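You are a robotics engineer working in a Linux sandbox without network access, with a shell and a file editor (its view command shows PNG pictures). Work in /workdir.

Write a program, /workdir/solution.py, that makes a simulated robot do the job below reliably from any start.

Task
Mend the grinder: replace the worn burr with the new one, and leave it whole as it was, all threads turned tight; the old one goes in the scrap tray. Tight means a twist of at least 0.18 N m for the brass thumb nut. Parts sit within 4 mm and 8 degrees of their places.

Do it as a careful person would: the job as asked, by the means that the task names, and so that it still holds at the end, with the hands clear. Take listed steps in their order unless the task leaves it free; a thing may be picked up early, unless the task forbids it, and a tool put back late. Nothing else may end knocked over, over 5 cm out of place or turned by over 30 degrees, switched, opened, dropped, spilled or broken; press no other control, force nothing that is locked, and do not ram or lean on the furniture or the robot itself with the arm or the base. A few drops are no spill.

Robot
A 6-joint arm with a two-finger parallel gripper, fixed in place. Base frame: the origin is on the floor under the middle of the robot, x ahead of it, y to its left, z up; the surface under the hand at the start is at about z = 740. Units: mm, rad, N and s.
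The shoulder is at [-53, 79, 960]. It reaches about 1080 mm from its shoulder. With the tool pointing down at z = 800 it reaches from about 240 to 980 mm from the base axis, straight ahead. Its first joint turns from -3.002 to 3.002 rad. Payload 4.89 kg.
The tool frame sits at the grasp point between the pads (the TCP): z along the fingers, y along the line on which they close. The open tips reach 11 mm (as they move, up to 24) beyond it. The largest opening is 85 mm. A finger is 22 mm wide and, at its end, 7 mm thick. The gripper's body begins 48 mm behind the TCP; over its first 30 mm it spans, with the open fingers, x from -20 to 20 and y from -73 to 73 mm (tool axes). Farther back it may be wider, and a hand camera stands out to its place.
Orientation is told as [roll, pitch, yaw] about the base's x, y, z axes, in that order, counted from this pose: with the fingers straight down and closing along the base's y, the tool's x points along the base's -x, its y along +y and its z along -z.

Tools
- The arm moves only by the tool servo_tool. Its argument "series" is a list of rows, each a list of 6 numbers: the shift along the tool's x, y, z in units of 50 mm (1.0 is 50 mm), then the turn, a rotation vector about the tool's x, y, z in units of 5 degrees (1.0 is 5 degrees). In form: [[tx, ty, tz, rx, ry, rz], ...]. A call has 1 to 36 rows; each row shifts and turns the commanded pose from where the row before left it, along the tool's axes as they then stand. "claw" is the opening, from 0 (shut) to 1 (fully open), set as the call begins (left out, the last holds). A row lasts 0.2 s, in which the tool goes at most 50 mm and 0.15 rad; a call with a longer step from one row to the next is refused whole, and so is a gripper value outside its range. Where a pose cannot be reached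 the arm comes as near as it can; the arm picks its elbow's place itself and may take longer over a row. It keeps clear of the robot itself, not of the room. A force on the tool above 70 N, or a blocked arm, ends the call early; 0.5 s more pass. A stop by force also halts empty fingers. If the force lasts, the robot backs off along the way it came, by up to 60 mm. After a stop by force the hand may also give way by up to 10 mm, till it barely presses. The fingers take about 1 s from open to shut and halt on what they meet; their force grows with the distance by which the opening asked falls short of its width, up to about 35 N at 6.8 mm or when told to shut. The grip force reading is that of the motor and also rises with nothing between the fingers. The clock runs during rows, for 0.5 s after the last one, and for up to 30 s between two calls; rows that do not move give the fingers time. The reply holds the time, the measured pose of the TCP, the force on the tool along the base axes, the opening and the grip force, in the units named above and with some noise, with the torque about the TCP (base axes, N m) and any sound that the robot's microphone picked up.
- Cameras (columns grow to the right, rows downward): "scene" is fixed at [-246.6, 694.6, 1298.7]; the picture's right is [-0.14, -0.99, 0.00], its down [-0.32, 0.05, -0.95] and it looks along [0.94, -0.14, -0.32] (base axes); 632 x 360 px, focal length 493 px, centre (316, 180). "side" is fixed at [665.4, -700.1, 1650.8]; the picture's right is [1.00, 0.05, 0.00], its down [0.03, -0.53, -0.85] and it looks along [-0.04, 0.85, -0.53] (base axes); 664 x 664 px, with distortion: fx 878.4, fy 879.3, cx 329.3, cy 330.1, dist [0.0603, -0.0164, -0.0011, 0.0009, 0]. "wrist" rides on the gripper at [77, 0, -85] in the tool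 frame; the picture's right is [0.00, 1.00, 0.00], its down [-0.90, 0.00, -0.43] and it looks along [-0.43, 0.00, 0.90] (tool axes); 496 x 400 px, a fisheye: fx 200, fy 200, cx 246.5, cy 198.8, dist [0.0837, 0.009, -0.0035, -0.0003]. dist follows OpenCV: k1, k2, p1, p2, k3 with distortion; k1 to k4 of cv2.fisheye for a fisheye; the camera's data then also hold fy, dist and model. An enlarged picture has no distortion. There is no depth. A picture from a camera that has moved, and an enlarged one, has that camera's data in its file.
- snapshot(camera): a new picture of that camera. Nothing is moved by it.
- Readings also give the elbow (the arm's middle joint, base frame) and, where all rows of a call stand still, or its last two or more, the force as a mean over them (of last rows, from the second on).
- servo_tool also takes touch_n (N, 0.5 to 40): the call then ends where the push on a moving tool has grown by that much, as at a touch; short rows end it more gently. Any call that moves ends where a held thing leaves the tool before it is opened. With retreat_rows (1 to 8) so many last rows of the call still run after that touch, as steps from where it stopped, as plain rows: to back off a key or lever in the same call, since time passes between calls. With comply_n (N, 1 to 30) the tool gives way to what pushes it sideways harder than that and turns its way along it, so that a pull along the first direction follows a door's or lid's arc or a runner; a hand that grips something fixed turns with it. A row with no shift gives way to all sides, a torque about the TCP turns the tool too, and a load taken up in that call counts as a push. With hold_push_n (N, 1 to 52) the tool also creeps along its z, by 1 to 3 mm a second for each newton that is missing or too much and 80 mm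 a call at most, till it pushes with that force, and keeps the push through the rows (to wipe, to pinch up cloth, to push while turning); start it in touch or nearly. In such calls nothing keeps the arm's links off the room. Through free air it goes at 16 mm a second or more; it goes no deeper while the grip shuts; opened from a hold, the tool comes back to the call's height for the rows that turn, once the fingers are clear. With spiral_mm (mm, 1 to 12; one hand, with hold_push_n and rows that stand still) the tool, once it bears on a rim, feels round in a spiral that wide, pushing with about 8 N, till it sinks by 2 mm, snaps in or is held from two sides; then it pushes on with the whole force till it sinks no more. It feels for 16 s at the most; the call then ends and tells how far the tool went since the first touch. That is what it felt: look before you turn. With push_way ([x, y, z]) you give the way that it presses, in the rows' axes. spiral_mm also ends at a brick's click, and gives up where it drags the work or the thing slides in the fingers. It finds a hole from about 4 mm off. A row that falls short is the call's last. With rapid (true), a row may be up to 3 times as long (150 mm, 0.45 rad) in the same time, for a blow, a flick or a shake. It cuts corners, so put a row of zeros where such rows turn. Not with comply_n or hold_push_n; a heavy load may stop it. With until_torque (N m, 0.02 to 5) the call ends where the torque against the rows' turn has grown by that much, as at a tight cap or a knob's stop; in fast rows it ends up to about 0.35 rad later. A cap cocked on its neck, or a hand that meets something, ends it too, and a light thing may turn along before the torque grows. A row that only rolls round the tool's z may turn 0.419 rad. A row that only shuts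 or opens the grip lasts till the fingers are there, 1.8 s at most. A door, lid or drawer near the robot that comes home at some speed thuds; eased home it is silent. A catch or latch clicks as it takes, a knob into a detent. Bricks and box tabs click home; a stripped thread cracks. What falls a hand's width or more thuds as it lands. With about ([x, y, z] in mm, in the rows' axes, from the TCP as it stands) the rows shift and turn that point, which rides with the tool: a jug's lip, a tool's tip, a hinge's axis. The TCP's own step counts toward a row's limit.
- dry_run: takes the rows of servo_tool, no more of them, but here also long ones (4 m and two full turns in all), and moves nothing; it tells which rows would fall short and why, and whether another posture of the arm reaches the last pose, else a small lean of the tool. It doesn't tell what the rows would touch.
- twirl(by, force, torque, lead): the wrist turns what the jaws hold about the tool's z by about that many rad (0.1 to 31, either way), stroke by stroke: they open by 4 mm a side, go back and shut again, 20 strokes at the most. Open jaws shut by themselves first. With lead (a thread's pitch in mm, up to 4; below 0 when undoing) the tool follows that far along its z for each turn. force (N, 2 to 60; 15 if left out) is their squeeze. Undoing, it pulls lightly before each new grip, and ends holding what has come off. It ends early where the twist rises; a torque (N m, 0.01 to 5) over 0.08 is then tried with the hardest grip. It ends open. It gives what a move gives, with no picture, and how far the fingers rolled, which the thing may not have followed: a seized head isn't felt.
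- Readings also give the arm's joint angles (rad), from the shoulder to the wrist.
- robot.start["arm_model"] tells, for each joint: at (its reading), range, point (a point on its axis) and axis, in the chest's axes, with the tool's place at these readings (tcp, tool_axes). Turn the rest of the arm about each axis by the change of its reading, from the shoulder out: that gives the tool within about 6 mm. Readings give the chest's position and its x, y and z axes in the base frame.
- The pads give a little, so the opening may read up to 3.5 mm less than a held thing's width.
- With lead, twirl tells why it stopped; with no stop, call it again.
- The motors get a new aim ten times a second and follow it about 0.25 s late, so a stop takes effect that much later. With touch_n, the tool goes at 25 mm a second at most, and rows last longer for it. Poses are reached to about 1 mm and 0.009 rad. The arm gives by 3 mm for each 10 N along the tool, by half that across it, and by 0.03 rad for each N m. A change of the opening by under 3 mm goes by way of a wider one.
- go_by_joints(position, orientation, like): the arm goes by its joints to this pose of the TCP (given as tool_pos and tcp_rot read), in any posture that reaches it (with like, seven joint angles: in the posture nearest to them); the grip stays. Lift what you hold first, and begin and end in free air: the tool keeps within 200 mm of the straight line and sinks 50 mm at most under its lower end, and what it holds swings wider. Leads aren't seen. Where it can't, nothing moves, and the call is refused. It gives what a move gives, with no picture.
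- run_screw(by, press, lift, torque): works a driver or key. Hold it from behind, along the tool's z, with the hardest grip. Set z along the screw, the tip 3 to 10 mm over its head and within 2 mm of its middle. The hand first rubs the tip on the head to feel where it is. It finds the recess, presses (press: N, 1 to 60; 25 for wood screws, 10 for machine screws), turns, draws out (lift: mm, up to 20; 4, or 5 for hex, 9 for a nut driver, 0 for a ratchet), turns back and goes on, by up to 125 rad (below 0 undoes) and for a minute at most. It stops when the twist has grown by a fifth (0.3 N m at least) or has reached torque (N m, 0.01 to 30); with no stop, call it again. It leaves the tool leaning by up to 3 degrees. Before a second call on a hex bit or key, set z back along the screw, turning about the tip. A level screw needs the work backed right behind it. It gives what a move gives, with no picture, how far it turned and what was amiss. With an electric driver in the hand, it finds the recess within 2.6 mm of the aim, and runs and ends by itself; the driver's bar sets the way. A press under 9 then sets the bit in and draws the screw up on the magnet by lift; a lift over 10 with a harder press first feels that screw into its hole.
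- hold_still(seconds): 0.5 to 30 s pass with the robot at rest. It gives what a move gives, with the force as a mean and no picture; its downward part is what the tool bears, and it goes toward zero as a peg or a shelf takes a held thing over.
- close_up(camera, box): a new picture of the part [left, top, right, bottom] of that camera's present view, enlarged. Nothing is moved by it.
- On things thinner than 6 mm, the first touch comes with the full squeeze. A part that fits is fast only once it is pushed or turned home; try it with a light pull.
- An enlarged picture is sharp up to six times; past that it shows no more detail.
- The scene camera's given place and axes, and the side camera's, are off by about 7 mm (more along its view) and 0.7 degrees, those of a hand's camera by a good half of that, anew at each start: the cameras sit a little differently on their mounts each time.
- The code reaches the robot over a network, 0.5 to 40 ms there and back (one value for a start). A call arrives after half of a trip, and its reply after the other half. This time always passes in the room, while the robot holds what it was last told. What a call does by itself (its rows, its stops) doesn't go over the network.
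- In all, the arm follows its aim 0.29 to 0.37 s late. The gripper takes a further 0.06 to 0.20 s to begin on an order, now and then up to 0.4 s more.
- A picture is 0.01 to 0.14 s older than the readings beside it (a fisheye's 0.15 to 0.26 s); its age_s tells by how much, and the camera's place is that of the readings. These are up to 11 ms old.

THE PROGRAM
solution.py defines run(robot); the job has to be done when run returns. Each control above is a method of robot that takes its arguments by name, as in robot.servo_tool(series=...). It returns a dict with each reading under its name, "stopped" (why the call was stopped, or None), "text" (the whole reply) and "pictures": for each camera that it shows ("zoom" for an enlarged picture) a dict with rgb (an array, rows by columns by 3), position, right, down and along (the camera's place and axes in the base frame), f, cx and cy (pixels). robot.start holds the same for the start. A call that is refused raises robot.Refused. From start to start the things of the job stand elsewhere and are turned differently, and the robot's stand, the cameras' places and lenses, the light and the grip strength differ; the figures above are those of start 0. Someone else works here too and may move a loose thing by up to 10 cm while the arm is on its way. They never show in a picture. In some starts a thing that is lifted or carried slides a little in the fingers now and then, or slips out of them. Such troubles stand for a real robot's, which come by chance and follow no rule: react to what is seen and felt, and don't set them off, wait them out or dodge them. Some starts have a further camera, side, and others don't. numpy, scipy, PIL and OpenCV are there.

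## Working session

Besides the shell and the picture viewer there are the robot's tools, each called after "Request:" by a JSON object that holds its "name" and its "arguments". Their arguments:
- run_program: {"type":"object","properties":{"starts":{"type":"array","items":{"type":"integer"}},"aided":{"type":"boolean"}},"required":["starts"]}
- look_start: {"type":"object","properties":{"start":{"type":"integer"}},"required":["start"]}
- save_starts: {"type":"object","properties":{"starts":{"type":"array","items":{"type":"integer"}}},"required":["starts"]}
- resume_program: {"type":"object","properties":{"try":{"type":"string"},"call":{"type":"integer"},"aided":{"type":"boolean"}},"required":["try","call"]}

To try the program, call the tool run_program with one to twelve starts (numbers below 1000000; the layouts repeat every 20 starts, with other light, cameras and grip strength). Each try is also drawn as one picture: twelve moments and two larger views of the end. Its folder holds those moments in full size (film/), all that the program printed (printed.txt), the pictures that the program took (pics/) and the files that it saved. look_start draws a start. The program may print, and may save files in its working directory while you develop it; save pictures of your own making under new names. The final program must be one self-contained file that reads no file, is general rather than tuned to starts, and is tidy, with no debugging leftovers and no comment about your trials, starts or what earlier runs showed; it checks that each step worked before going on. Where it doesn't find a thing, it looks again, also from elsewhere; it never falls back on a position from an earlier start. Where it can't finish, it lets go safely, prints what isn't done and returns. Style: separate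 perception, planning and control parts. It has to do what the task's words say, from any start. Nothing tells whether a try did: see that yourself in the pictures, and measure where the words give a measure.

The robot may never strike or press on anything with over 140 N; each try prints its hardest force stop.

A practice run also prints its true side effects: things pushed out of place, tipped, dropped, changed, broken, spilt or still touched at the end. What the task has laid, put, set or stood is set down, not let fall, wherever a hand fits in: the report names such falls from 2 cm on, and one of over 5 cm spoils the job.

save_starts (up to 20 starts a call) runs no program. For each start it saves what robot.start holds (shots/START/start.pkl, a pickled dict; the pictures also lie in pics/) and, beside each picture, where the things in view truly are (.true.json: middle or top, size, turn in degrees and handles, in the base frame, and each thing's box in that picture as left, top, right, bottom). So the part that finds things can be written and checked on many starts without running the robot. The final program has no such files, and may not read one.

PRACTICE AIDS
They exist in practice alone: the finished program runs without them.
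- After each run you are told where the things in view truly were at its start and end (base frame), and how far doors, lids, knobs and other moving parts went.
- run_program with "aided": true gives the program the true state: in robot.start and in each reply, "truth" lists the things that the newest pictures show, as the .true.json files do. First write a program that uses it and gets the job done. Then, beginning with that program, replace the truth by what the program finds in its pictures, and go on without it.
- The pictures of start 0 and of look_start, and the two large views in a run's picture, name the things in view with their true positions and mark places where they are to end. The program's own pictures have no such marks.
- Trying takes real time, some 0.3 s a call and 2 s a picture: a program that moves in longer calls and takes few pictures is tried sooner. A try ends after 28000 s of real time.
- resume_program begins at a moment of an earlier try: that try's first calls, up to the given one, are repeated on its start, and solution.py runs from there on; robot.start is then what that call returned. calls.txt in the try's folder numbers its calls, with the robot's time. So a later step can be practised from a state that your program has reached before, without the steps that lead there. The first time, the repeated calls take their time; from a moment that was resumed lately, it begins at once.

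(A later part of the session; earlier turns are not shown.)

Request:
{"name": "run_program", "arguments": {"starts": [0,2,3,4,6,8,9,11,13,14,15,18], "aided": true}}

```text
start 0: the program ran to its end; ended at 866 s after 248 calls; force stops 0; side effects: mill worn was dropped, not set down; picture: runs/023_start0/film.png
truly, at the start (base frame, mm): new burr middle [573.0, 485.0, 752.0], turned -158.0 degrees; ring carrier middle [689.0, 456.0, 874.0], turned -45.0 degrees; hopper gasket middle [689.0, 456.0, 874.0], turned -45.0 degrees; grinder hopper middle [689.0, 456.0, 922.0], turned -45.0 degrees; grinder lid middle [689.0, 456.0, 972.0], turned -45.0 degrees; scrap tray top [944.0, 286.0, 744.0], turned -45.0 degrees
truly, at the end (base frame, mm): new burr middle [709.0, 463.0, 872.0], turned -153.0 degrees; bean auger middle [449.0, 558.0, 746.0], turned -31.0 degrees; ring carrier middle [550.0, 657.0, 757.0], turned -45.0 degrees; hopper gasket middle [550.0, 656.0, 757.0], turned -45.0 degrees; grinder hopper middle [531.0, 277.0, 782.0], turned -61.0 degrees; grinder lid middle [750.0, 255.0, 754.0], turned -76.0 degrees; brass thumb nut middle [450.0, 417.0, 747.0], turned -115.0 degrees; worn burr middle [787.0, 430.0, 752.0], turned 162.0 degrees; scrap tray top [944.0, 286.0, 744.0], turned -45.0 degrees; coffee grinder middle [669.0, 435.0, 821.0], turned -45.0 degrees; scrap tray middle [944.0, 286.0, 754.0], turned -45.0 degrees; grinder leaflet middle [703.0, 850.0, 873.0], turned -48.0 degrees
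worn burr r 49 [88. 49. 13.] tilt 180
new burr r 25 [  9.  19. 133.] tilt 16

start 2: the program ran to its end; ended at 574 s after 178 calls; force stops 0; side effects: none; picture: runs/023_start2/film.png
truly, at the start (base frame, mm): new burr middle [770.0, 105.0, 752.0], turned 81.0 degrees; ring carrier middle [660.0, -15.0, 874.0], turned -90.0 degrees; hopper gasket middle [660.0, -15.0, 874.0], turned -90.0 degrees; grinder hopper middle [660.0, -15.0, 922.0], turned -90.0 degrees; grinder lid middle [660.0, -15.0, 972.0], turned -90.0 degrees; scrap tray top [720.0, -315.0, 744.0], turned -90.0 degrees
truly, at the end (base frame, mm): new burr middle [770.0, 105.0, 752.0], turned 81.0 degrees; bean auger middle [460.0, -15.0, 746.0], turned -91.0 degrees; ring carrier middle [840.0, -156.0, 757.0], turned -105.0 degrees; hopper gasket middle [840.0, -156.0, 757.0], turned -105.0 degrees; grinder hopper middle [559.0, -195.0, 782.0], turned -105.0 degrees; grinder lid middle [599.0, 165.0, 754.0], turned -75.0 degrees; brass thumb nut middle [680.0, -155.0, 747.0], turned 116.0 degrees; worn burr middle [686.0, -13.0, 870.0], turned -87.0 degrees; scrap tray top [720.0, -315.0, 744.0], turned -90.0 degrees; coffee grinder middle [631.0, -15.0, 821.0], turned -90.0 degrees; grinder leaflet middle [952.0, 176.0, 873.0], turned -94.0 degrees; scrap tray middle [720.0, -315.0, 754.0], turned -90.0 degrees
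worn burr r 7 [ -2.  27. 130.] tilt 128

start 3: the program ran to its end; ended at 542 s after 156 calls; force stops 0; side effects: none; picture: runs/023_start3/film.png
truly, at the start (base frame, mm): new burr middle [594.0, 451.0, 752.0], turned 86.0 degrees; ring carrier middle [654.0, 350.0, 874.0], turned -45.0 degrees; hopper gasket middle [654.0, 350.0, 874.0], turned -45.0 degrees; grinder hopper middle [654.0, 350.0, 922.0], turned -45.0 degrees; grinder lid middle [654.0, 350.0, 972.0], turned -45.0 degrees; scrap tray top [909.0, 180.0, 744.0], turned -45.0 degrees
truly, at the end (base frame, mm): new burr middle [594.0, 451.0, 752.0], turned 86.0 degrees; bean auger middle [647.0, 392.0, 870.0], turned 2.0 degrees; ring carrier middle [495.0, 189.0, 757.0], turned -64.0 degrees; hopper gasket middle [495.0, 189.0, 757.0], turned -64.0 degrees; grinder hopper middle [434.0, 370.0, 782.0], turned -30.0 degrees; grinder lid middle [714.0, 149.0, 754.0], turned -61.0 degrees; brass thumb nut middle [775.0, 269.0, 747.0], turned 173.0 degrees; worn burr middle [654.0, 350.0, 867.0], turned -45.0 degrees; scrap tray top [909.0, 180.0, 744.0], turned -45.0 degrees; coffee grinder middle [633.0, 329.0, 821.0], turned -45.0 degrees; grinder leaflet middle [617.0, 681.0, 873.0], turned -42.0 degrees; scrap tray middle [909.0, 180.0, 754.0], turned -45.0 degrees
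auger r 29 [-34.  25. 130.] tilt 0

start 4: the program ran to its end; ended at 748 s after 216 calls; force stops 0; side effects: mill nut on the floor; mill worn was dropped, not set down; picture: runs/023_start4/film.png
truly, at the start (base frame, mm): new burr middle [472.0, 385.0, 752.0], turned -171.0 degrees; ring carrier middle [654.0, 421.0, 874.0], turned -45.0 degrees; hopper gasket middle [654.0, 421.0, 874.0], turned -45.0 degrees; grinder hopper middle [654.0, 421.0, 922.0], turned -45.0 degrees; grinder lid middle [654.0, 421.0, 972.0], turned -45.0 degrees; scrap tray top [909.0, 251.0, 744.0], turned -45.0 degrees
truly, at the end (base frame, mm): new burr middle [629.0, 428.0, 869.0], turned -45.0 degrees; bean auger middle [763.0, 511.0, 746.0], turned -29.0 degrees; ring carrier middle [534.0, 222.0, 757.0], turned -75.0 degrees; hopper gasket middle [534.0, 222.0, 757.0], turned -75.0 degrees; grinder hopper middle [715.0, 220.0, 782.0], turned -61.0 degrees; grinder lid middle [514.0, 561.0, 754.0], turned -46.0 degrees; worn burr middle [659.0, 307.0, 757.0], turned 66.0 degrees; scrap tray top [909.0, 251.0, 744.0], turned -45.0 degrees; coffee grinder middle [633.0, 400.0, 821.0], turned -45.0 degrees; scrap tray middle [909.0, 251.0, 754.0], turned -45.0 degrees
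thumb nut r 65 [   5. -710. -733.] tilt 178
auger r 68 [ 15. 140.   5.] tilt 0
worn burr r 51 [ 83. -78.  16.] tilt 90
new burr r 15 [-23. -13. 128.] tilt 125

start 6: the program ran to its end; ended at 533 s after 156 calls; force stops 0; side effects: none; picture: runs/023_start6/film.png
truly, at the start (base frame, mm): new burr middle [522.0, 527.0, 752.0], turned -90.0 degrees; ring carrier middle [619.0, 456.0, 874.0], turned -45.0 degrees; hopper gasket middle [619.0, 456.0, 874.0], turned -45.0 degrees; grinder hopper middle [619.0, 456.0, 922.0], turned -45.0 degrees; grinder lid middle [619.0, 456.0, 972.0], turned -45.0 degrees; scrap tray top [873.0, 287.0, 744.0], turned -45.0 degrees
truly, at the end (base frame, mm): new burr middle [522.0, 527.0, 752.0], turned -90.0 degrees; bean auger middle [591.0, 465.0, 863.0], turned -111.0 degrees; ring carrier middle [378.0, 417.0, 757.0], turned -45.0 degrees; hopper gasket middle [379.0, 416.0, 757.0], turned -45.0 degrees; grinder hopper middle [459.0, 276.0, 782.0], turned -76.0 degrees; grinder lid middle [679.0, 257.0, 754.0], turned -75.0 degrees; brass thumb nut middle [739.0, 376.0, 747.0], turned -8.0 degrees; worn burr middle [619.0, 456.0, 867.0], turned -45.0 degrees; scrap tray top [873.0, 287.0, 744.0], turned -45.0 degrees; coffee grinder middle [598.0, 435.0, 821.0], turned -45.0 degrees; grinder leaflet middle [546.0, 828.0, 873.0], turned -63.0 degrees; scrap tray middle [873.0, 287.0, 754.0], turned -45.0 degrees
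auger r 27 [-26. -14. 124.] tilt 58

start 8: the program ran to its end; ended at 717 s after 213 calls; force stops 0; side effects: none; picture: runs/023_start8/film.png
truly, at the start (base frame, mm): new burr middle [516.0, 215.0, 752.0], turned 1.0 degrees; ring carrier middle [654.0, 350.0, 874.0], turned -45.0 degrees; hopper gasket middle [654.0, 350.0, 874.0], turned -45.0 degrees; grinder hopper middle [654.0, 350.0, 922.0], turned -45.0 degrees; grinder lid middle [654.0, 350.0, 972.0], turned -45.0 degrees; scrap tray top [909.0, 180.0, 744.0], turned -45.0 degrees
truly, at the end (base frame, mm): new burr middle [516.0, 215.0, 752.0], turned 1.0 degrees; bean auger middle [574.0, 91.0, 746.0], turned -62.0 degrees; ring carrier middle [413.0, 370.0, 757.0], turned -30.0 degrees; hopper gasket middle [413.0, 370.0, 757.0], turned -30.0 degrees; grinder hopper middle [694.0, 129.0, 782.0], turned -61.0 degrees; grinder lid middle [534.0, 490.0, 754.0], turned -31.0 degrees; brass thumb nut middle [754.0, 247.0, 747.0], turned 120.0 degrees; worn burr middle [846.0, 312.0, 752.0], turned 58.0 degrees; scrap tray top [909.0, 180.0, 744.0], turned -45.0 degrees; coffee grinder middle [633.0, 329.0, 821.0], turned -45.0 degrees; scrap tray middle [909.0, 180.0, 754.0], turned -45.0 degrees; grinder leaflet middle [616.0, 731.0, 873.0], turned -34.0 degrees
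CRASH ns)
    ~~~~~~~~~~~^^^^^^^^^^^^^^^^^^
  File "solution.py", line 1180, in follow
    self._send(rows, **options)
    ~~~~~~~~~~^^^^^^^^^^^^^^^^^
  File "solution.py", line 1166, in _send
    raise Dropped('the part slipped out of the fingers')
<run_path>.Dropped: the part slipped out of the fingers

start 9: the program ran to its end; ended at 510 s after 138 calls; force stops 0; side effects: none; picture: runs/023_start9/film.png
truly, at the start (base frame, mm): new burr middle [331.0, 313.0, 752.0], turned 107.0 degrees; ring carrier middle [548.0, 456.0, 874.0], turned -45.0 degrees; hopper gasket middle [548.0, 456.0, 874.0], turned -45.0 degrees; grinder hopper middle [548.0, 456.0, 922.0], turned -45.0 degrees; grinder lid middle [548.0, 456.0, 972.0], turned -45.0 degrees; scrap tray top [803.0, 287.0, 744.0], turned -45.0 degrees
truly, at the end (base frame, mm): new burr middle [331.0, 313.0, 752.0], turned 107.0 degrees; bean auger middle [548.0, 456.0, 885.0], turned -45.0 degrees; ring carrier middle [267.0, 476.0, 757.0], turned -15.0 degrees; hopper gasket middle [267.0, 476.0, 757.0], turned -15.0 degrees; grinder hopper middle [609.0, 257.0, 782.0], turned -76.0 degrees; grinder lid middle [408.0, 577.0, 754.0], turned -15.0 degrees; brass thumb nut middle [547.0, 393.0, 857.0], turned 54.0 degrees; worn burr middle [548.0, 456.0, 867.0], turned -45.0 degrees; scrap tray top [803.0, 287.0, 744.0], turned -45.0 degrees; coffee grinder middle [527.0, 435.0, 821.0], turned -45.0 degrees; scrap tray middle [803.0, 287.0, 754.0], turned -45.0 degrees
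thumb nut r 63 [ 44. -46. 117.] tilt 0

start 11: the program ran to its end; ended at 493 s after 138 calls; force stops 0; side effects: none; picture: runs/023_start11/film.png
truly, at the start (base frame, mm): new burr middle [302.0, 560.0, 752.0], turned 135.0 degrees; ring carrier middle [583.0, 491.0, 874.0], turned -45.0 degrees; hopper gasket middle [583.0, 491.0, 874.0], turned -45.0 degrees; grinder hopper middle [583.0, 491.0, 922.0], turned -45.0 degrees; grinder lid middle [583.0, 491.0, 972.0], turned -45.0 degrees; scrap tray top [838.0, 322.0, 744.0], turned -45.0 degrees
truly, at the end (base frame, mm): new burr middle [302.0, 560.0, 752.0], turned 135.0 degrees; bean auger middle [583.0, 492.0, 885.0], turned -45.0 degrees; ring carrier middle [463.0, 172.0, 757.0], turned -75.0 degrees; hopper gasket middle [463.0, 172.0, 757.0], turned -75.0 degrees; grinder hopper middle [403.0, 330.0, 782.0], turned -44.0 degrees; grinder lid middle [603.0, 270.0, 754.0], turned -75.0 degrees; brass thumb nut middle [593.0, 449.0, 871.0], turned 143.0 degrees; worn burr middle [583.0, 492.0, 867.0], turned -45.0 degrees; scrap tray top [838.0, 322.0, 744.0], turned -45.0 degrees; coffee grinder middle [563.0, 471.0, 821.0], turned -45.0 degrees; scrap tray middle [838.0, 322.0, 754.0], turned -45.0 degrees
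thumb nut r 15 [ 37. -24. 131.] tilt 180

start 13: the program ran to its end; ended at 687 s after 186 calls; force stops 0; side effects: none; picture: runs/023_start13/film.png
truly, at the start (base frame, mm): new burr middle [742.0, 546.0, 752.0], turned 80.0 degrees; ring carrier middle [654.0, 421.0, 874.0], turned -45.0 degrees; hopper gasket middle [654.0, 421.0, 874.0], turned -45.0 degrees; grinder hopper middle [654.0, 421.0, 922.0], turned -45.0 degrees; grinder lid middle [654.0, 421.0, 972.0], turned -45.0 degrees; scrap tray top [909.0, 251.0, 744.0], turned -45.0 degrees; coffee grinder middle [633.0, 400.0, 821.0], turned -45.0 degrees
truly, at the end (base frame, mm): new burr middle [742.0, 546.0, 752.0], turned 80.0 degrees; bean auger middle [633.0, 439.0, 861.0], turned 61.0 degrees; ring carrier middle [493.0, 261.0, 757.0], turned -45.0 degrees; hopper gasket middle [493.0, 260.0, 757.0], turned -44.0 degrees; grinder hopper middle [693.0, 200.0, 782.0], turned -60.0 degrees; grinder lid middle [514.0, 541.0, 754.0], turned -46.0 degrees; brass thumb nut middle [857.0, 347.0, 753.0], turned 154.0 degrees; worn burr middle [654.0, 421.0, 867.0], turned -45.0 degrees; scrap tray top [909.0, 251.0, 744.0], turned -45.0 degrees; coffee grinder middle [633.0, 400.0, 821.0], turned -45.0 degrees; scrap tray middle [909.0, 251.0, 754.0], turned -45.0 degrees; grinder leaflet middle [595.0, 855.0, 873.0], turned -56.0 degrees
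thumb nut r 51 [197.  88.  13.] tilt 90
auger r 24 [-28.  -2. 121.] tilt 90

start 14: the program ran to its end; ended at 567 s after 166 calls; force stops 0; side effects: none; picture: runs/023_start14/film.png
truly, at the start (base frame, mm): new burr middle [556.0, -47.0, 752.0], turned -91.0 degrees; ring carrier middle [660.0, -165.0, 874.0], turned -90.0 degrees; hopper gasket middle [660.0, -165.0, 874.0], turned -90.0 degrees; grinder hopper middle [660.0, -165.0, 922.0], turned -90.0 degrees; grinder lid middle [660.0, -165.0, 972.0], turned -90.0 degrees; scrap tray top [720.0, -465.0, 744.0], turned -90.0 degrees
truly, at the end (base frame, mm): new burr middle [556.0, -47.0, 752.0], turned -91.0 degrees; bean auger middle [658.0, -194.0, 863.0], turned -13.0 degrees; ring carrier middle [421.0, -165.0, 757.0], turned -89.0 degrees; hopper gasket middle [421.0, -166.0, 757.0], turned -89.0 degrees; grinder hopper middle [840.0, -126.0, 782.0], turned -90.0 degrees; grinder lid middle [559.0, -345.0, 754.0], turned -120.0 degrees; brass thumb nut middle [678.0, -258.0, 747.0], turned 71.0 degrees; worn burr middle [660.0, -165.0, 867.0], turned -90.0 degrees; scrap tray top [720.0, -465.0, 744.0], turned -90.0 degrees; coffee grinder middle [631.0, -165.0, 821.0], turned -90.0 degrees; scrap tray middle [720.0, -465.0, 754.0], turned -90.0 degrees
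thumb nut r 80 [93. 17.  7.] tilt 180
auger r 12 [ 29.  -2. 123.] tilt 59

start 15: the program ran to its end; ended at 609 s after 185 calls; force stops 0; side effects: none; picture: runs/023_start15/film.png
truly, at the start (base frame, mm): new burr middle [449.0, 296.0, 752.0], turned -35.0 degrees; ring carrier middle [619.0, 385.0, 874.0], turned -45.0 degrees; hopper gasket middle [619.0, 385.0, 874.0], turned -45.0 degrees; grinder hopper middle [619.0, 385.0, 922.0], turned -45.0 degrees; grinder lid middle [619.0, 385.0, 972.0], turned -45.0 degrees; scrap tray top [873.0, 216.0, 744.0], turned -45.0 degrees
truly, at the end (base frame, mm): new burr middle [449.0, 296.0, 752.0], turned -35.0 degrees; bean auger middle [679.0, 526.0, 746.0], turned -60.0 degrees; ring carrier middle [499.0, 126.0, 757.0], turned -75.0 degrees; hopper gasket middle [499.0, 126.0, 757.0], turned -75.0 degrees; grinder hopper middle [398.0, 465.0, 782.0], turned -31.0 degrees; grinder lid middle [659.0, 165.0, 754.0], turned -61.0 degrees; brass thumb nut middle [718.0, 286.0, 747.0], turned 142.0 degrees; worn burr middle [593.0, 387.0, 870.0], turned -117.0 degrees; scrap tray top [873.0, 216.0, 744.0], turned -45.0 degrees; coffee grinder middle [598.0, 365.0, 821.0], turned -45.0 degrees; scrap tray middle [873.0, 216.0, 754.0], turned -45.0 degrees; grinder leaflet middle [467.0, 767.0, 873.0], turned -55.0 degrees
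worn burr r 10 [-20. -16. 130.] tilt 123

start 18: the program ran to its end; ended at 634 s after 186 calls; force stops 0; side effects: none; picture: runs/023_start18/film.png
truly, at the start (base frame, mm): new burr middle [625.0, 288.0, 752.0], turned -140.0 degrees; ring carrier middle [660.0, -15.0, 874.0], turned -90.0 degrees; hopper gasket middle [660.0, -15.0, 874.0], turned -90.0 degrees; grinder hopper middle [660.0, -15.0, 922.0], turned -90.0 degrees; grinder lid middle [660.0, -15.0, 972.0], turned -90.0 degrees; scrap tray top [720.0, -315.0, 744.0], turned -90.0 degrees; coffee grinder middle [631.0, -15.0, 821.0], turned -90.0 degrees
truly, at the end (base frame, mm): new burr middle [625.0, 288.0, 752.0], turned -140.0 degrees; bean auger middle [693.0, -158.0, 746.0], turned 64.0 degrees; ring carrier middle [499.0, 145.0, 757.0], turned -75.0 degrees; hopper gasket middle [499.0, 145.0, 757.0], turned -75.0 degrees; grinder hopper middle [560.0, -196.0, 782.0], turned -106.0 degrees; grinder lid middle [840.0, -95.0, 754.0], turned -105.0 degrees; brass thumb nut middle [660.0, 125.0, 747.0], turned 175.0 degrees; worn burr middle [616.0, -18.0, 876.0], turned -79.0 degrees; scrap tray top [720.0, -315.0, 744.0], turned -90.0 degrees; coffee grinder middle [631.0, -15.0, 821.0], turned -90.0 degrees; scrap tray middle [720.0, -315.0, 754.0], turned -90.0 degrees; grinder leaflet middle [842.0, 327.0, 873.0], turned -77.0 degrees
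auger r 52 [143.  33.   6.] tilt 0
worn burr r 45 [  3. -44. 136.] tilt 0
```

```bash
cd /workdir && ls && wc -l src/*.py && cat build.sh && cat src/a_geometry.py src/c_vision.py
```

```text
aided.py
base.py
build.sh
calls.sh
dv.py
ed.py
ev.sh
lib0.py
mk.sh
mont.py
pics
pt.py
runs
shots
show.py
solution.py
src
src_v1
src_v2
start0
t1.py
t10.py
t11.py
t12.py
t13.py
t14.py
t2.py
t3.py
t4.py
t5.py
t6.py
t7.py
t8.py
t9.py
  209 src/a_geometry.py
  213 src/c_vision.py
  231 src/d_models.py
  220 src/e_detect.py
  254 src/f_planning.py
  255 src/g_control.py
  200 src/h_looking.py
  170 src/i_job.py
   63 src/z_debug.py
   29 src/z_drop.py
 1844 total
#!/bin/bash
# build.sh [extra files]: solution.py from the pieces; extra files (test harness) are appended
cd /workdir; cat src/[a-y]_*.py "$@" > solution.py; python3 -c "import solution" ; rm -f log.txt; wc -l solution.py
"""Replaces the worn burr of a coffee grinder.

The grinder is taken apart from the top, its parts are parked on the table, the worn burr goes in
the scrap tray, and all is put back over the new burr. Each step is a loop of looking, deciding
and acting, which ends only when a look shows the part where it belongs.
"""

from contextlib import suppress
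from dataclasses import dataclass
from functools import lru_cache, partial
from itertools import product

import cv2
import numpy as np
from scipy import ndimage
from scipy.optimize import least_squares
from scipy.spatial.transform import Rotation


class Setback(Exception):
    """A step went wrong; the job looks again and retries."""


class Dropped(Setback):
    """The held part left the fingers."""


class Stuck(Exception):
    """The job cannot go on."""


# =============================================================================
# Geometry (mm, rad, N)
# =============================================================================

EX, EY, UP = np.eye(3)
FLAT = EX + EY


def unit(v):
    return v / np.maximum(np.linalg.norm(v, axis=-1, keepdims=True), 1e-9)


def turn(vector):
    return cv2.Rodrigues(np.array(vector, float))[0]


def turn_between(a, b):
    """The rotation vector, in base axes, that takes the orientation a to b."""
    return Rotation.from_matrix(b @ a.T).as_rotvec()


def swing(a, b):
    """The shortest rotation that takes the direction a to b."""
    return turn(unit(np.cross(a, b)) * angle(a, b))


def angle(a, b):
    return float(np.arccos(np.clip(unit(a) @ unit(b), -1, 1)))


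def wrap(a, period=2 * np.pi):
    return (a + period / 2) % period - period / 2


def heading(yaw):
    return np.stack([np.cos(yaw), np.sin(yaw), np.zeros_like(yaw)], -1)


def apart(a, b):
    """Horizontal distance."""
    return np.linalg.norm((a - b) * FLAT, axis=-1)


def at_height(p, z):
    return p * FLAT + z * UP


def bearing(v):
    return float(np.arctan2(v[1], v[0]))


def circle(count):
    return np.arange(count) * 2 * np.pi / count


def grid(*axes):
    return np.stack(np.meshgrid(*axes, indexing='ij'), -1).reshape(-1, len(axes)).astype(float)


def span(reach, step):
    count = int(np.ceil(reach / step))
    return step * np.arange(-count, count + 1)


class Pose:
    """A rigid placement: origin p and axes R."""

    def __init__(self, p=(0, 0, 0), R=np.eye(3)):
        self.p, self.R = np.array(p, float), np.array(R, float)

    @staticmethod
    def level(p, yaw=0.0):
        return Pose(p, turn(UP * yaw))

    def __matmul__(self, other):
        return Pose(self.apply(other.p), self.R @ other.R)

    def apply(self, points):
        return np.asarray(points, float) @ self.R.T + self.p

    def local(self, points):
        return (points - self.p) @ self.R

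    def inverse(self):
        return Pose(-self.R.T @ self.p, self.R.T)

    def shifted(self, by):
        return Pose(self.p + by, self.R)

    def turned(self, rotation, about):
        return Pose(about + rotation @ (self.p - about), rotation @ self.R)

    def toward(self, other, share):
        return Pose(self.p + share * (other.p - self.p), turn(share * turn_between(self.R, other.R)) @ self.R)

    @property
    def axis(self):
        return self.R[:, 2]

    @property
    def tilt(self):
        return angle(self.axis, UP)

    @property
    def yaw(self):
        return bearing(self.R[:, 0])


class Block:
    """A box between two corners in the frame of a pose."""

    def __init__(self, pose, low, high):
        self.pose = pose
        self.low, self.high = np.minimum(low, high).astype(float), np.maximum(low, high).astype(float)

    def distance(self, points):
        q = self.pose.local(points)
        out = np.maximum(self.low - q, q - self.high)
        return np.linalg.norm(np.maximum(out, 0), axis=-1) + np.minimum(out.max(-1), 0)

    def points(self, spacing=1e9):
        return self.pose.apply(grid(*[np.linspace(a, b, 2 + int((b - a) / spacing))
                                      for a, b in zip(self.low, self.high)]))

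    def crossed(self, points, eye):
        """Whether the box lies between each point and the eye."""
        q = self.pose.local(points)
        way = self.pose.local(eye) - q + 1e-9
        a, b = (self.low - q) / way, (self.high - q) / way
        return np.minimum(a, b).max(-1).clip(0) < np.maximum(a, b).min(-1).clip(None, 1)


class Profile:
    """A body turned round the z axis; its corners [(r, z), ...] run counter-clockwise."""

    CELL = 0.25

    def __init__(self, corners):
        self.corners = np.array(corners, float)
        self.low, self.high = np.array([0, self.corners[:, 1].min() - 30]), self.corners.max(0) + 30
        solid = np.zeros(self._cells(self.high) + 1, np.uint8)
        cv2.fillPoly(solid, [self._cells(self.corners)[:, ::-1].astype(np.int32)], 1)
        inside = ndimage.distance_transform_edt(solid)
        self._distance = self.CELL * (ndimage.distance_transform_edt(1 - solid) - np.maximum(inside - 1, 0))

    def _cells(self, rz):
        return np.rint((rz - self.low) / self.CELL).astype(int)

    def distance(self, points):
        rz = np.stack([np.hypot(points[..., 0], points[..., 1]), points[..., 2]], -1)
        near = np.clip(rz, self.low, self.high)
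        cells = self._cells(near)
        return self._distance[cells[..., 0], cells[..., 1]] + np.linalg.norm(rz - near, axis=-1)

    def points(self, spacing=1e9):
        rz = np.vstack([np.linspace(a, b, 1 + int(np.linalg.norm(b - a) / spacing), endpoint=False)
                        for a, b in zip(self.corners, np.roll(self.corners, -1, axis=0))])
        return np.vstack([r * heading(circle(max(16, int(2 * np.pi * r / spacing)))) + z * UP for r, z in rz])

    def crossed(self, points, eye):
        """Whether the body lies between each point on it and the eye."""
        depths = np.geomspace(0.6, 2.5 * np.abs(self.corners).max(), 70)
        return self.distance(points[:, None] + unit(eye - points)[:, None] * depths[:, None]).min(1) < 0


class Turned:
    """A turned body at a pose."""

    def __init__(self, pose, profile):
        self.pose, self.profile = pose, profile

    def distance(self, points):
        return self.profile.distance(self.pose.local(points))

    def points(self, spacing=1e9):
        return self.pose.apply(self.profile.points(spacing))


# =============================================================================
# Perception: pictures, and the fitting of shapes to their edges
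# =============================================================================

class View:
    """A picture with its camera; that of the wrist is placed by the tool's pose and its mount."""

    def __init__(self, picture, tool=None, mount=None, screens=()):
        self.rgb = np.asarray(picture['rgb'])
        self.size = np.array(self.rgb.shape[1::-1])
        axes = np.array([picture['right'], picture['down'], picture['along']], float).T
        self.camera = tool @ mount if mount else Pose(picture['position'], axes)
        self.tool, self.screens = tool, screens
        self.focal = np.array([picture['f'], picture.get('fy', picture['f'])], float)
        self.middle = np.array([picture['cx'], picture['cy']], float)
        self.fisheye = picture.get('model') == 'fisheye'
        self.lens = picture.get('dist')
        self._tensors = {}

    def project(self, points):
        q = self.camera.local(points)
        if self.fisheye:
            off = np.maximum(np.hypot(q[..., 0], q[..., 1]), 1e-9)
            a = np.arctan2(off, q[..., 2])
            xy = q[..., :2] * (a * np.polyval([*self.lens[::-1], 1], a * a) / off)[..., None]
        else:
            xy = q[..., :2] / np.maximum(q[..., 2:], 1e-3)
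            if self.lens is not None:
                r2 = np.minimum((xy ** 2).sum(-1, keepdims=True), 1)
                xy = xy * (1 + self.lens[0] * r2 + self.lens[1] * r2 ** 2)
        return xy * self.focal + self.middle

    def scale(self, point):
        """Pixels to a millimetre at that point."""
        return self.focal[0] / np.linalg.norm(point - self.camera.p)

    def shows(self, uv, margin=3):
        return ((uv >= margin) & (uv <= self.size - 1 - margin)).all(-1)

    def masked(self, points):
        """Which points lie behind one of the screens, such as the hand."""
        hidden = np.zeros(len(points), bool)
        for block in self.screens:
            hidden |= block.crossed(points, self.camera.p)
        return hidden

    def sample(self, image, uv):
        at = np.clip(np.rint(uv), 0, self.size - 1).astype(int)
        return image[at[..., 1], at[..., 0]]

    def normals(self, points, tangents):
        uv = self.project(points)
        return uv, unit(self.project(points + 0.2 * tangents) - uv)[..., ::-1] * [1, -1]

    def tensor(self, blur):
        """Per pixel: the squared colour slope, its two directional parts, and the noise floor."""
        blur = max(1.0, round(2 * blur) / 2)
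        if blur not in self._tensors:
            tone = cv2.GaussianBlur(np.log(self.rgb.astype(np.float32) + 20), (0, 0), blur)
            gy, gx = np.gradient(tone, axis=(0, 1))
            xx, yy, xy = (gx * gx).mean(2), (gy * gy).mean(2), (gx * gy).mean(2)
            floor = max(4 * np.percentile(xx + yy, 25), (0.004 / blur) ** 2)
            self._tensors[blur] = np.dstack([xx + yy, xx - yy, 2 * xy]), floor
        return self._tensors[blur]

    def agreement(self, uv, normals, blur):
        """From -1 to 1 for each point: does an edge with that normal pass there?"""
        tensor, floor = self.tensor(blur)
        t = self.sample(tensor, uv)
        nx, ny = normals[..., 0], normals[..., 1]
        along = t[..., 1] * (nx * nx - ny * ny) + t[..., 2] * 2 * nx * ny
        return along / (t[..., 0] + floor) * self.shows(uv)

    def nearest_edges(self, uv, normals, reach):
        """For each point, the offset along its normal to the likeliest edge, and a weight."""
        if not len(uv):
            return np.zeros((2, 0))
        tensor, floor = self.tensor(1.0)
        steps = span(reach + 1, 0.5)
        probe = (uv[:, None] + steps[:, None] * normals[:, None]).astype(np.float32)
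        t = cv2.remap(tensor, probe[..., 0], probe[..., 1], cv2.INTER_CUBIC)
        nx, ny = normals[:, :1], normals[:, 1:]
        power = np.maximum(t[..., 1] * (nx * nx - ny * ny) + t[..., 2] * 2 * nx * ny, 0)
        slope = np.sqrt(power)
        left, mid, right = slope[:, :-2], slope[:, 1:-1], slope[:, 2:]
        clear = (power / (np.abs(t[..., 0]) + floor))[:, 1:-1]
        merit = ((mid > left) & (mid >= right) & (clear > 0.4)) * np.sqrt(mid) \
            * np.exp(-0.5 * (steps[1:-1] / reach) ** 2)
        best = np.arange(len(uv)), merit.argmax(1)
        bend = np.minimum(left[best] - 2 * mid[best] + right[best], -1e-9)
        offset = steps[1:-1][best[1]] + 0.25 * np.clip((left[best] - right[best]) / bend, -1, 1)
        return offset, np.minimum(clear[best], 1) * (merit[best] > 0) * self.shows(uv)


class Shape:
    """The edges of a thing: those of a turned profile, and further straight ones.

    rims lists the profile's corners that always show as edges, soft those that show only in
    outline; lobes gives the height of six waves round some of the rims.
    """

    def __init__(self, corners=(), rims=(), soft=(), lobes=None, lines=(), spacing=3.0):
        self.corners = np.array(corners, float).reshape(-1, 2)
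        self.profile = Profile(corners) if corners else None
        self.spacing = spacing
        self._soft = {i: self._rim(*self.corners[i], 0) for i in soft}
        curves = [self._rim(*self.corners[i], (lobes or {}).get(i, 0)) for i in rims]
        curves += [self._line(np.array(a, float), np.array(b, float))
                   for line in lines for a, b in zip(line, line[1:])]
        self.points, self.tangents = map(np.vstack, zip(*curves))

    def _rim(self, r, z, wave):
        a = circle(max(24, int(2 * np.pi * r / self.spacing)))
        ring = [heading(b) * (r + wave * np.cos(6 * b))[:, None] + z * UP for b in (a, a + 1e-3)]
        return ring[0], unit(ring[1] - ring[0])

    def _line(self, a, b):
        count = max(1, int(np.linalg.norm(b - a) / self.spacing))
        return a + np.outer((np.arange(count) + 0.5) / count, b - a), np.tile(unit(b - a), (count, 1))

    def _outline(self, eye):
        """Where the turned surface bends away from the eye: on its flanks and at its soft corners."""
        reach = max(np.hypot(eye[0], eye[1]), 1e-6)
        for (r0, z0), (r1, z1) in zip(self.corners, self.corners[1:]):
            if z1 - z0 > 1:
                cosine = (r0 + (r0 - r1) * (z0 - eye[2]) / (z1 - z0)) / reach
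                for side in (-1, 1) if abs(cosine) < 1 else ():
                    way = heading(bearing(eye) + side * np.arccos(cosine))
                    yield self._line(way * r0 + z0 * UP, way * r1 + z1 * UP)
        for corner, (points, tangents) in self._soft.items():
            sight = np.c_[np.cross(tangents, UP) @ eye, np.full(len(points), eye[2])] - self.corners[corner]
            before, after = np.diff(self.corners[corner - 1:corner + 2], axis=0)[:, ::-1] * [1, -1]
            grazed = (sight @ before) * (sight @ after) < 0
            yield points[grazed], tangents[grazed]

    def edges(self, pose, view):
        """Points and tangents, in the shape's frame, of the edges that the view can see."""
        eye = pose.local(view.camera.p)
        points, tangents = map(np.vstack, zip((self.points, self.tangents), *self._outline(eye)))
        seen = ~view.masked(pose.apply(points))
        if self.profile:
            seen &= ~self.profile.crossed(points, eye)
        return points[seen], tangents[seen]


def support(shape, pose, views):
    """The share of a shape's edges that the pictures bear out."""
    marks = []
    for view in views:
        points, tangents = shape.edges(pose, view)
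        uv, normals = view.normals(pose.apply(points), tangents @ pose.R.T)
        offset, weight = view.nearest_edges(uv, normals, 2.5)
        slack = max(1.2, 0.35 * view.scale(pose.p))
        marks.append((weight * (np.abs(offset) < slack))[view.shows(uv)])
    marks = np.concatenate(marks)
    return marks.sum() / max(len(marks), 30)


def scan(shape, poses, views, shifts, step):
    """Tries each pose at each shift; returns (agreement, pose) for each, the best first."""
    results = []
    for pose in poses:
        total, count = np.zeros(len(shifts)), 0
        for view in views:
            points, tangents = shape.edges(pose, view)
            every = max(1, len(points) // 90)
            points, tangents = pose.apply(points[::every]), tangents[::every] @ pose.R.T
            uv, normals = view.normals(points + shifts[:, None], tangents)
            total += view.agreement(uv, normals, 0.5 * step * view.scale(pose.p)).sum(1)
            count += len(points)
        results.append((total.max() / max(count, 30), pose.shifted(shifts[total.argmax()])))
    return sorted(results, key=lambda result: -result[0])


def match_edges(shape, pose, views, reach):
    """Pairs model points with picture edges up to reach (mm) away; gives a misfit function."""
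    pairs = []
    for view in views:
        points, tangents = shape.edges(pose, view)
        uv, normals = view.normals(pose.apply(points), tangents @ pose.R.T)
        scale = view.scale(pose.p)
        offset, weight = view.nearest_edges(uv, normals, max(1.5, reach * scale))
        pairs.append((view, points, uv + offset[:, None] * normals,
                      normals * (weight / max(1.0, 0.3 * reach * scale))[:, None]))
    return lambda trial: np.concatenate(
        [((view.project(trial.apply(points)) - goal) * normals).sum(1)
         for view, points, goal, normals in pairs])


def solve(misfit, start):
    """Robust least squares over unknowns that are each expected to lie within about 1."""
    def terms(x):
        m = misfit(x)
        return np.concatenate([np.sign(m) * np.sqrt(np.log1p(m * m)), x])
    return least_squares(terms, start, max_nfev=15).x


def refine(shape, pose, views, freedom, reach=2.0):
    """Settles a pose on the edges; each row of freedom is a likely shift and turn, in base axes."""
    def moved(start, x):
        twist = x @ freedom
        return Pose(start.p + twist[:3], turn(twist[3:]) @ start.R)

    for share in (1, 0.6, 0.35, 0.2):
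        misfit = match_edges(shape, pose, views, reach * share)
        pose = moved(pose, solve(lambda x: misfit(moved(pose, x)), np.zeros(len(freedom))))
    return pose


def freedom(shifts=(), turns=()):
    return np.array([[*s, 0, 0, 0] for s in shifts] + [[0, 0, 0, *t] for t in turns], float)
```

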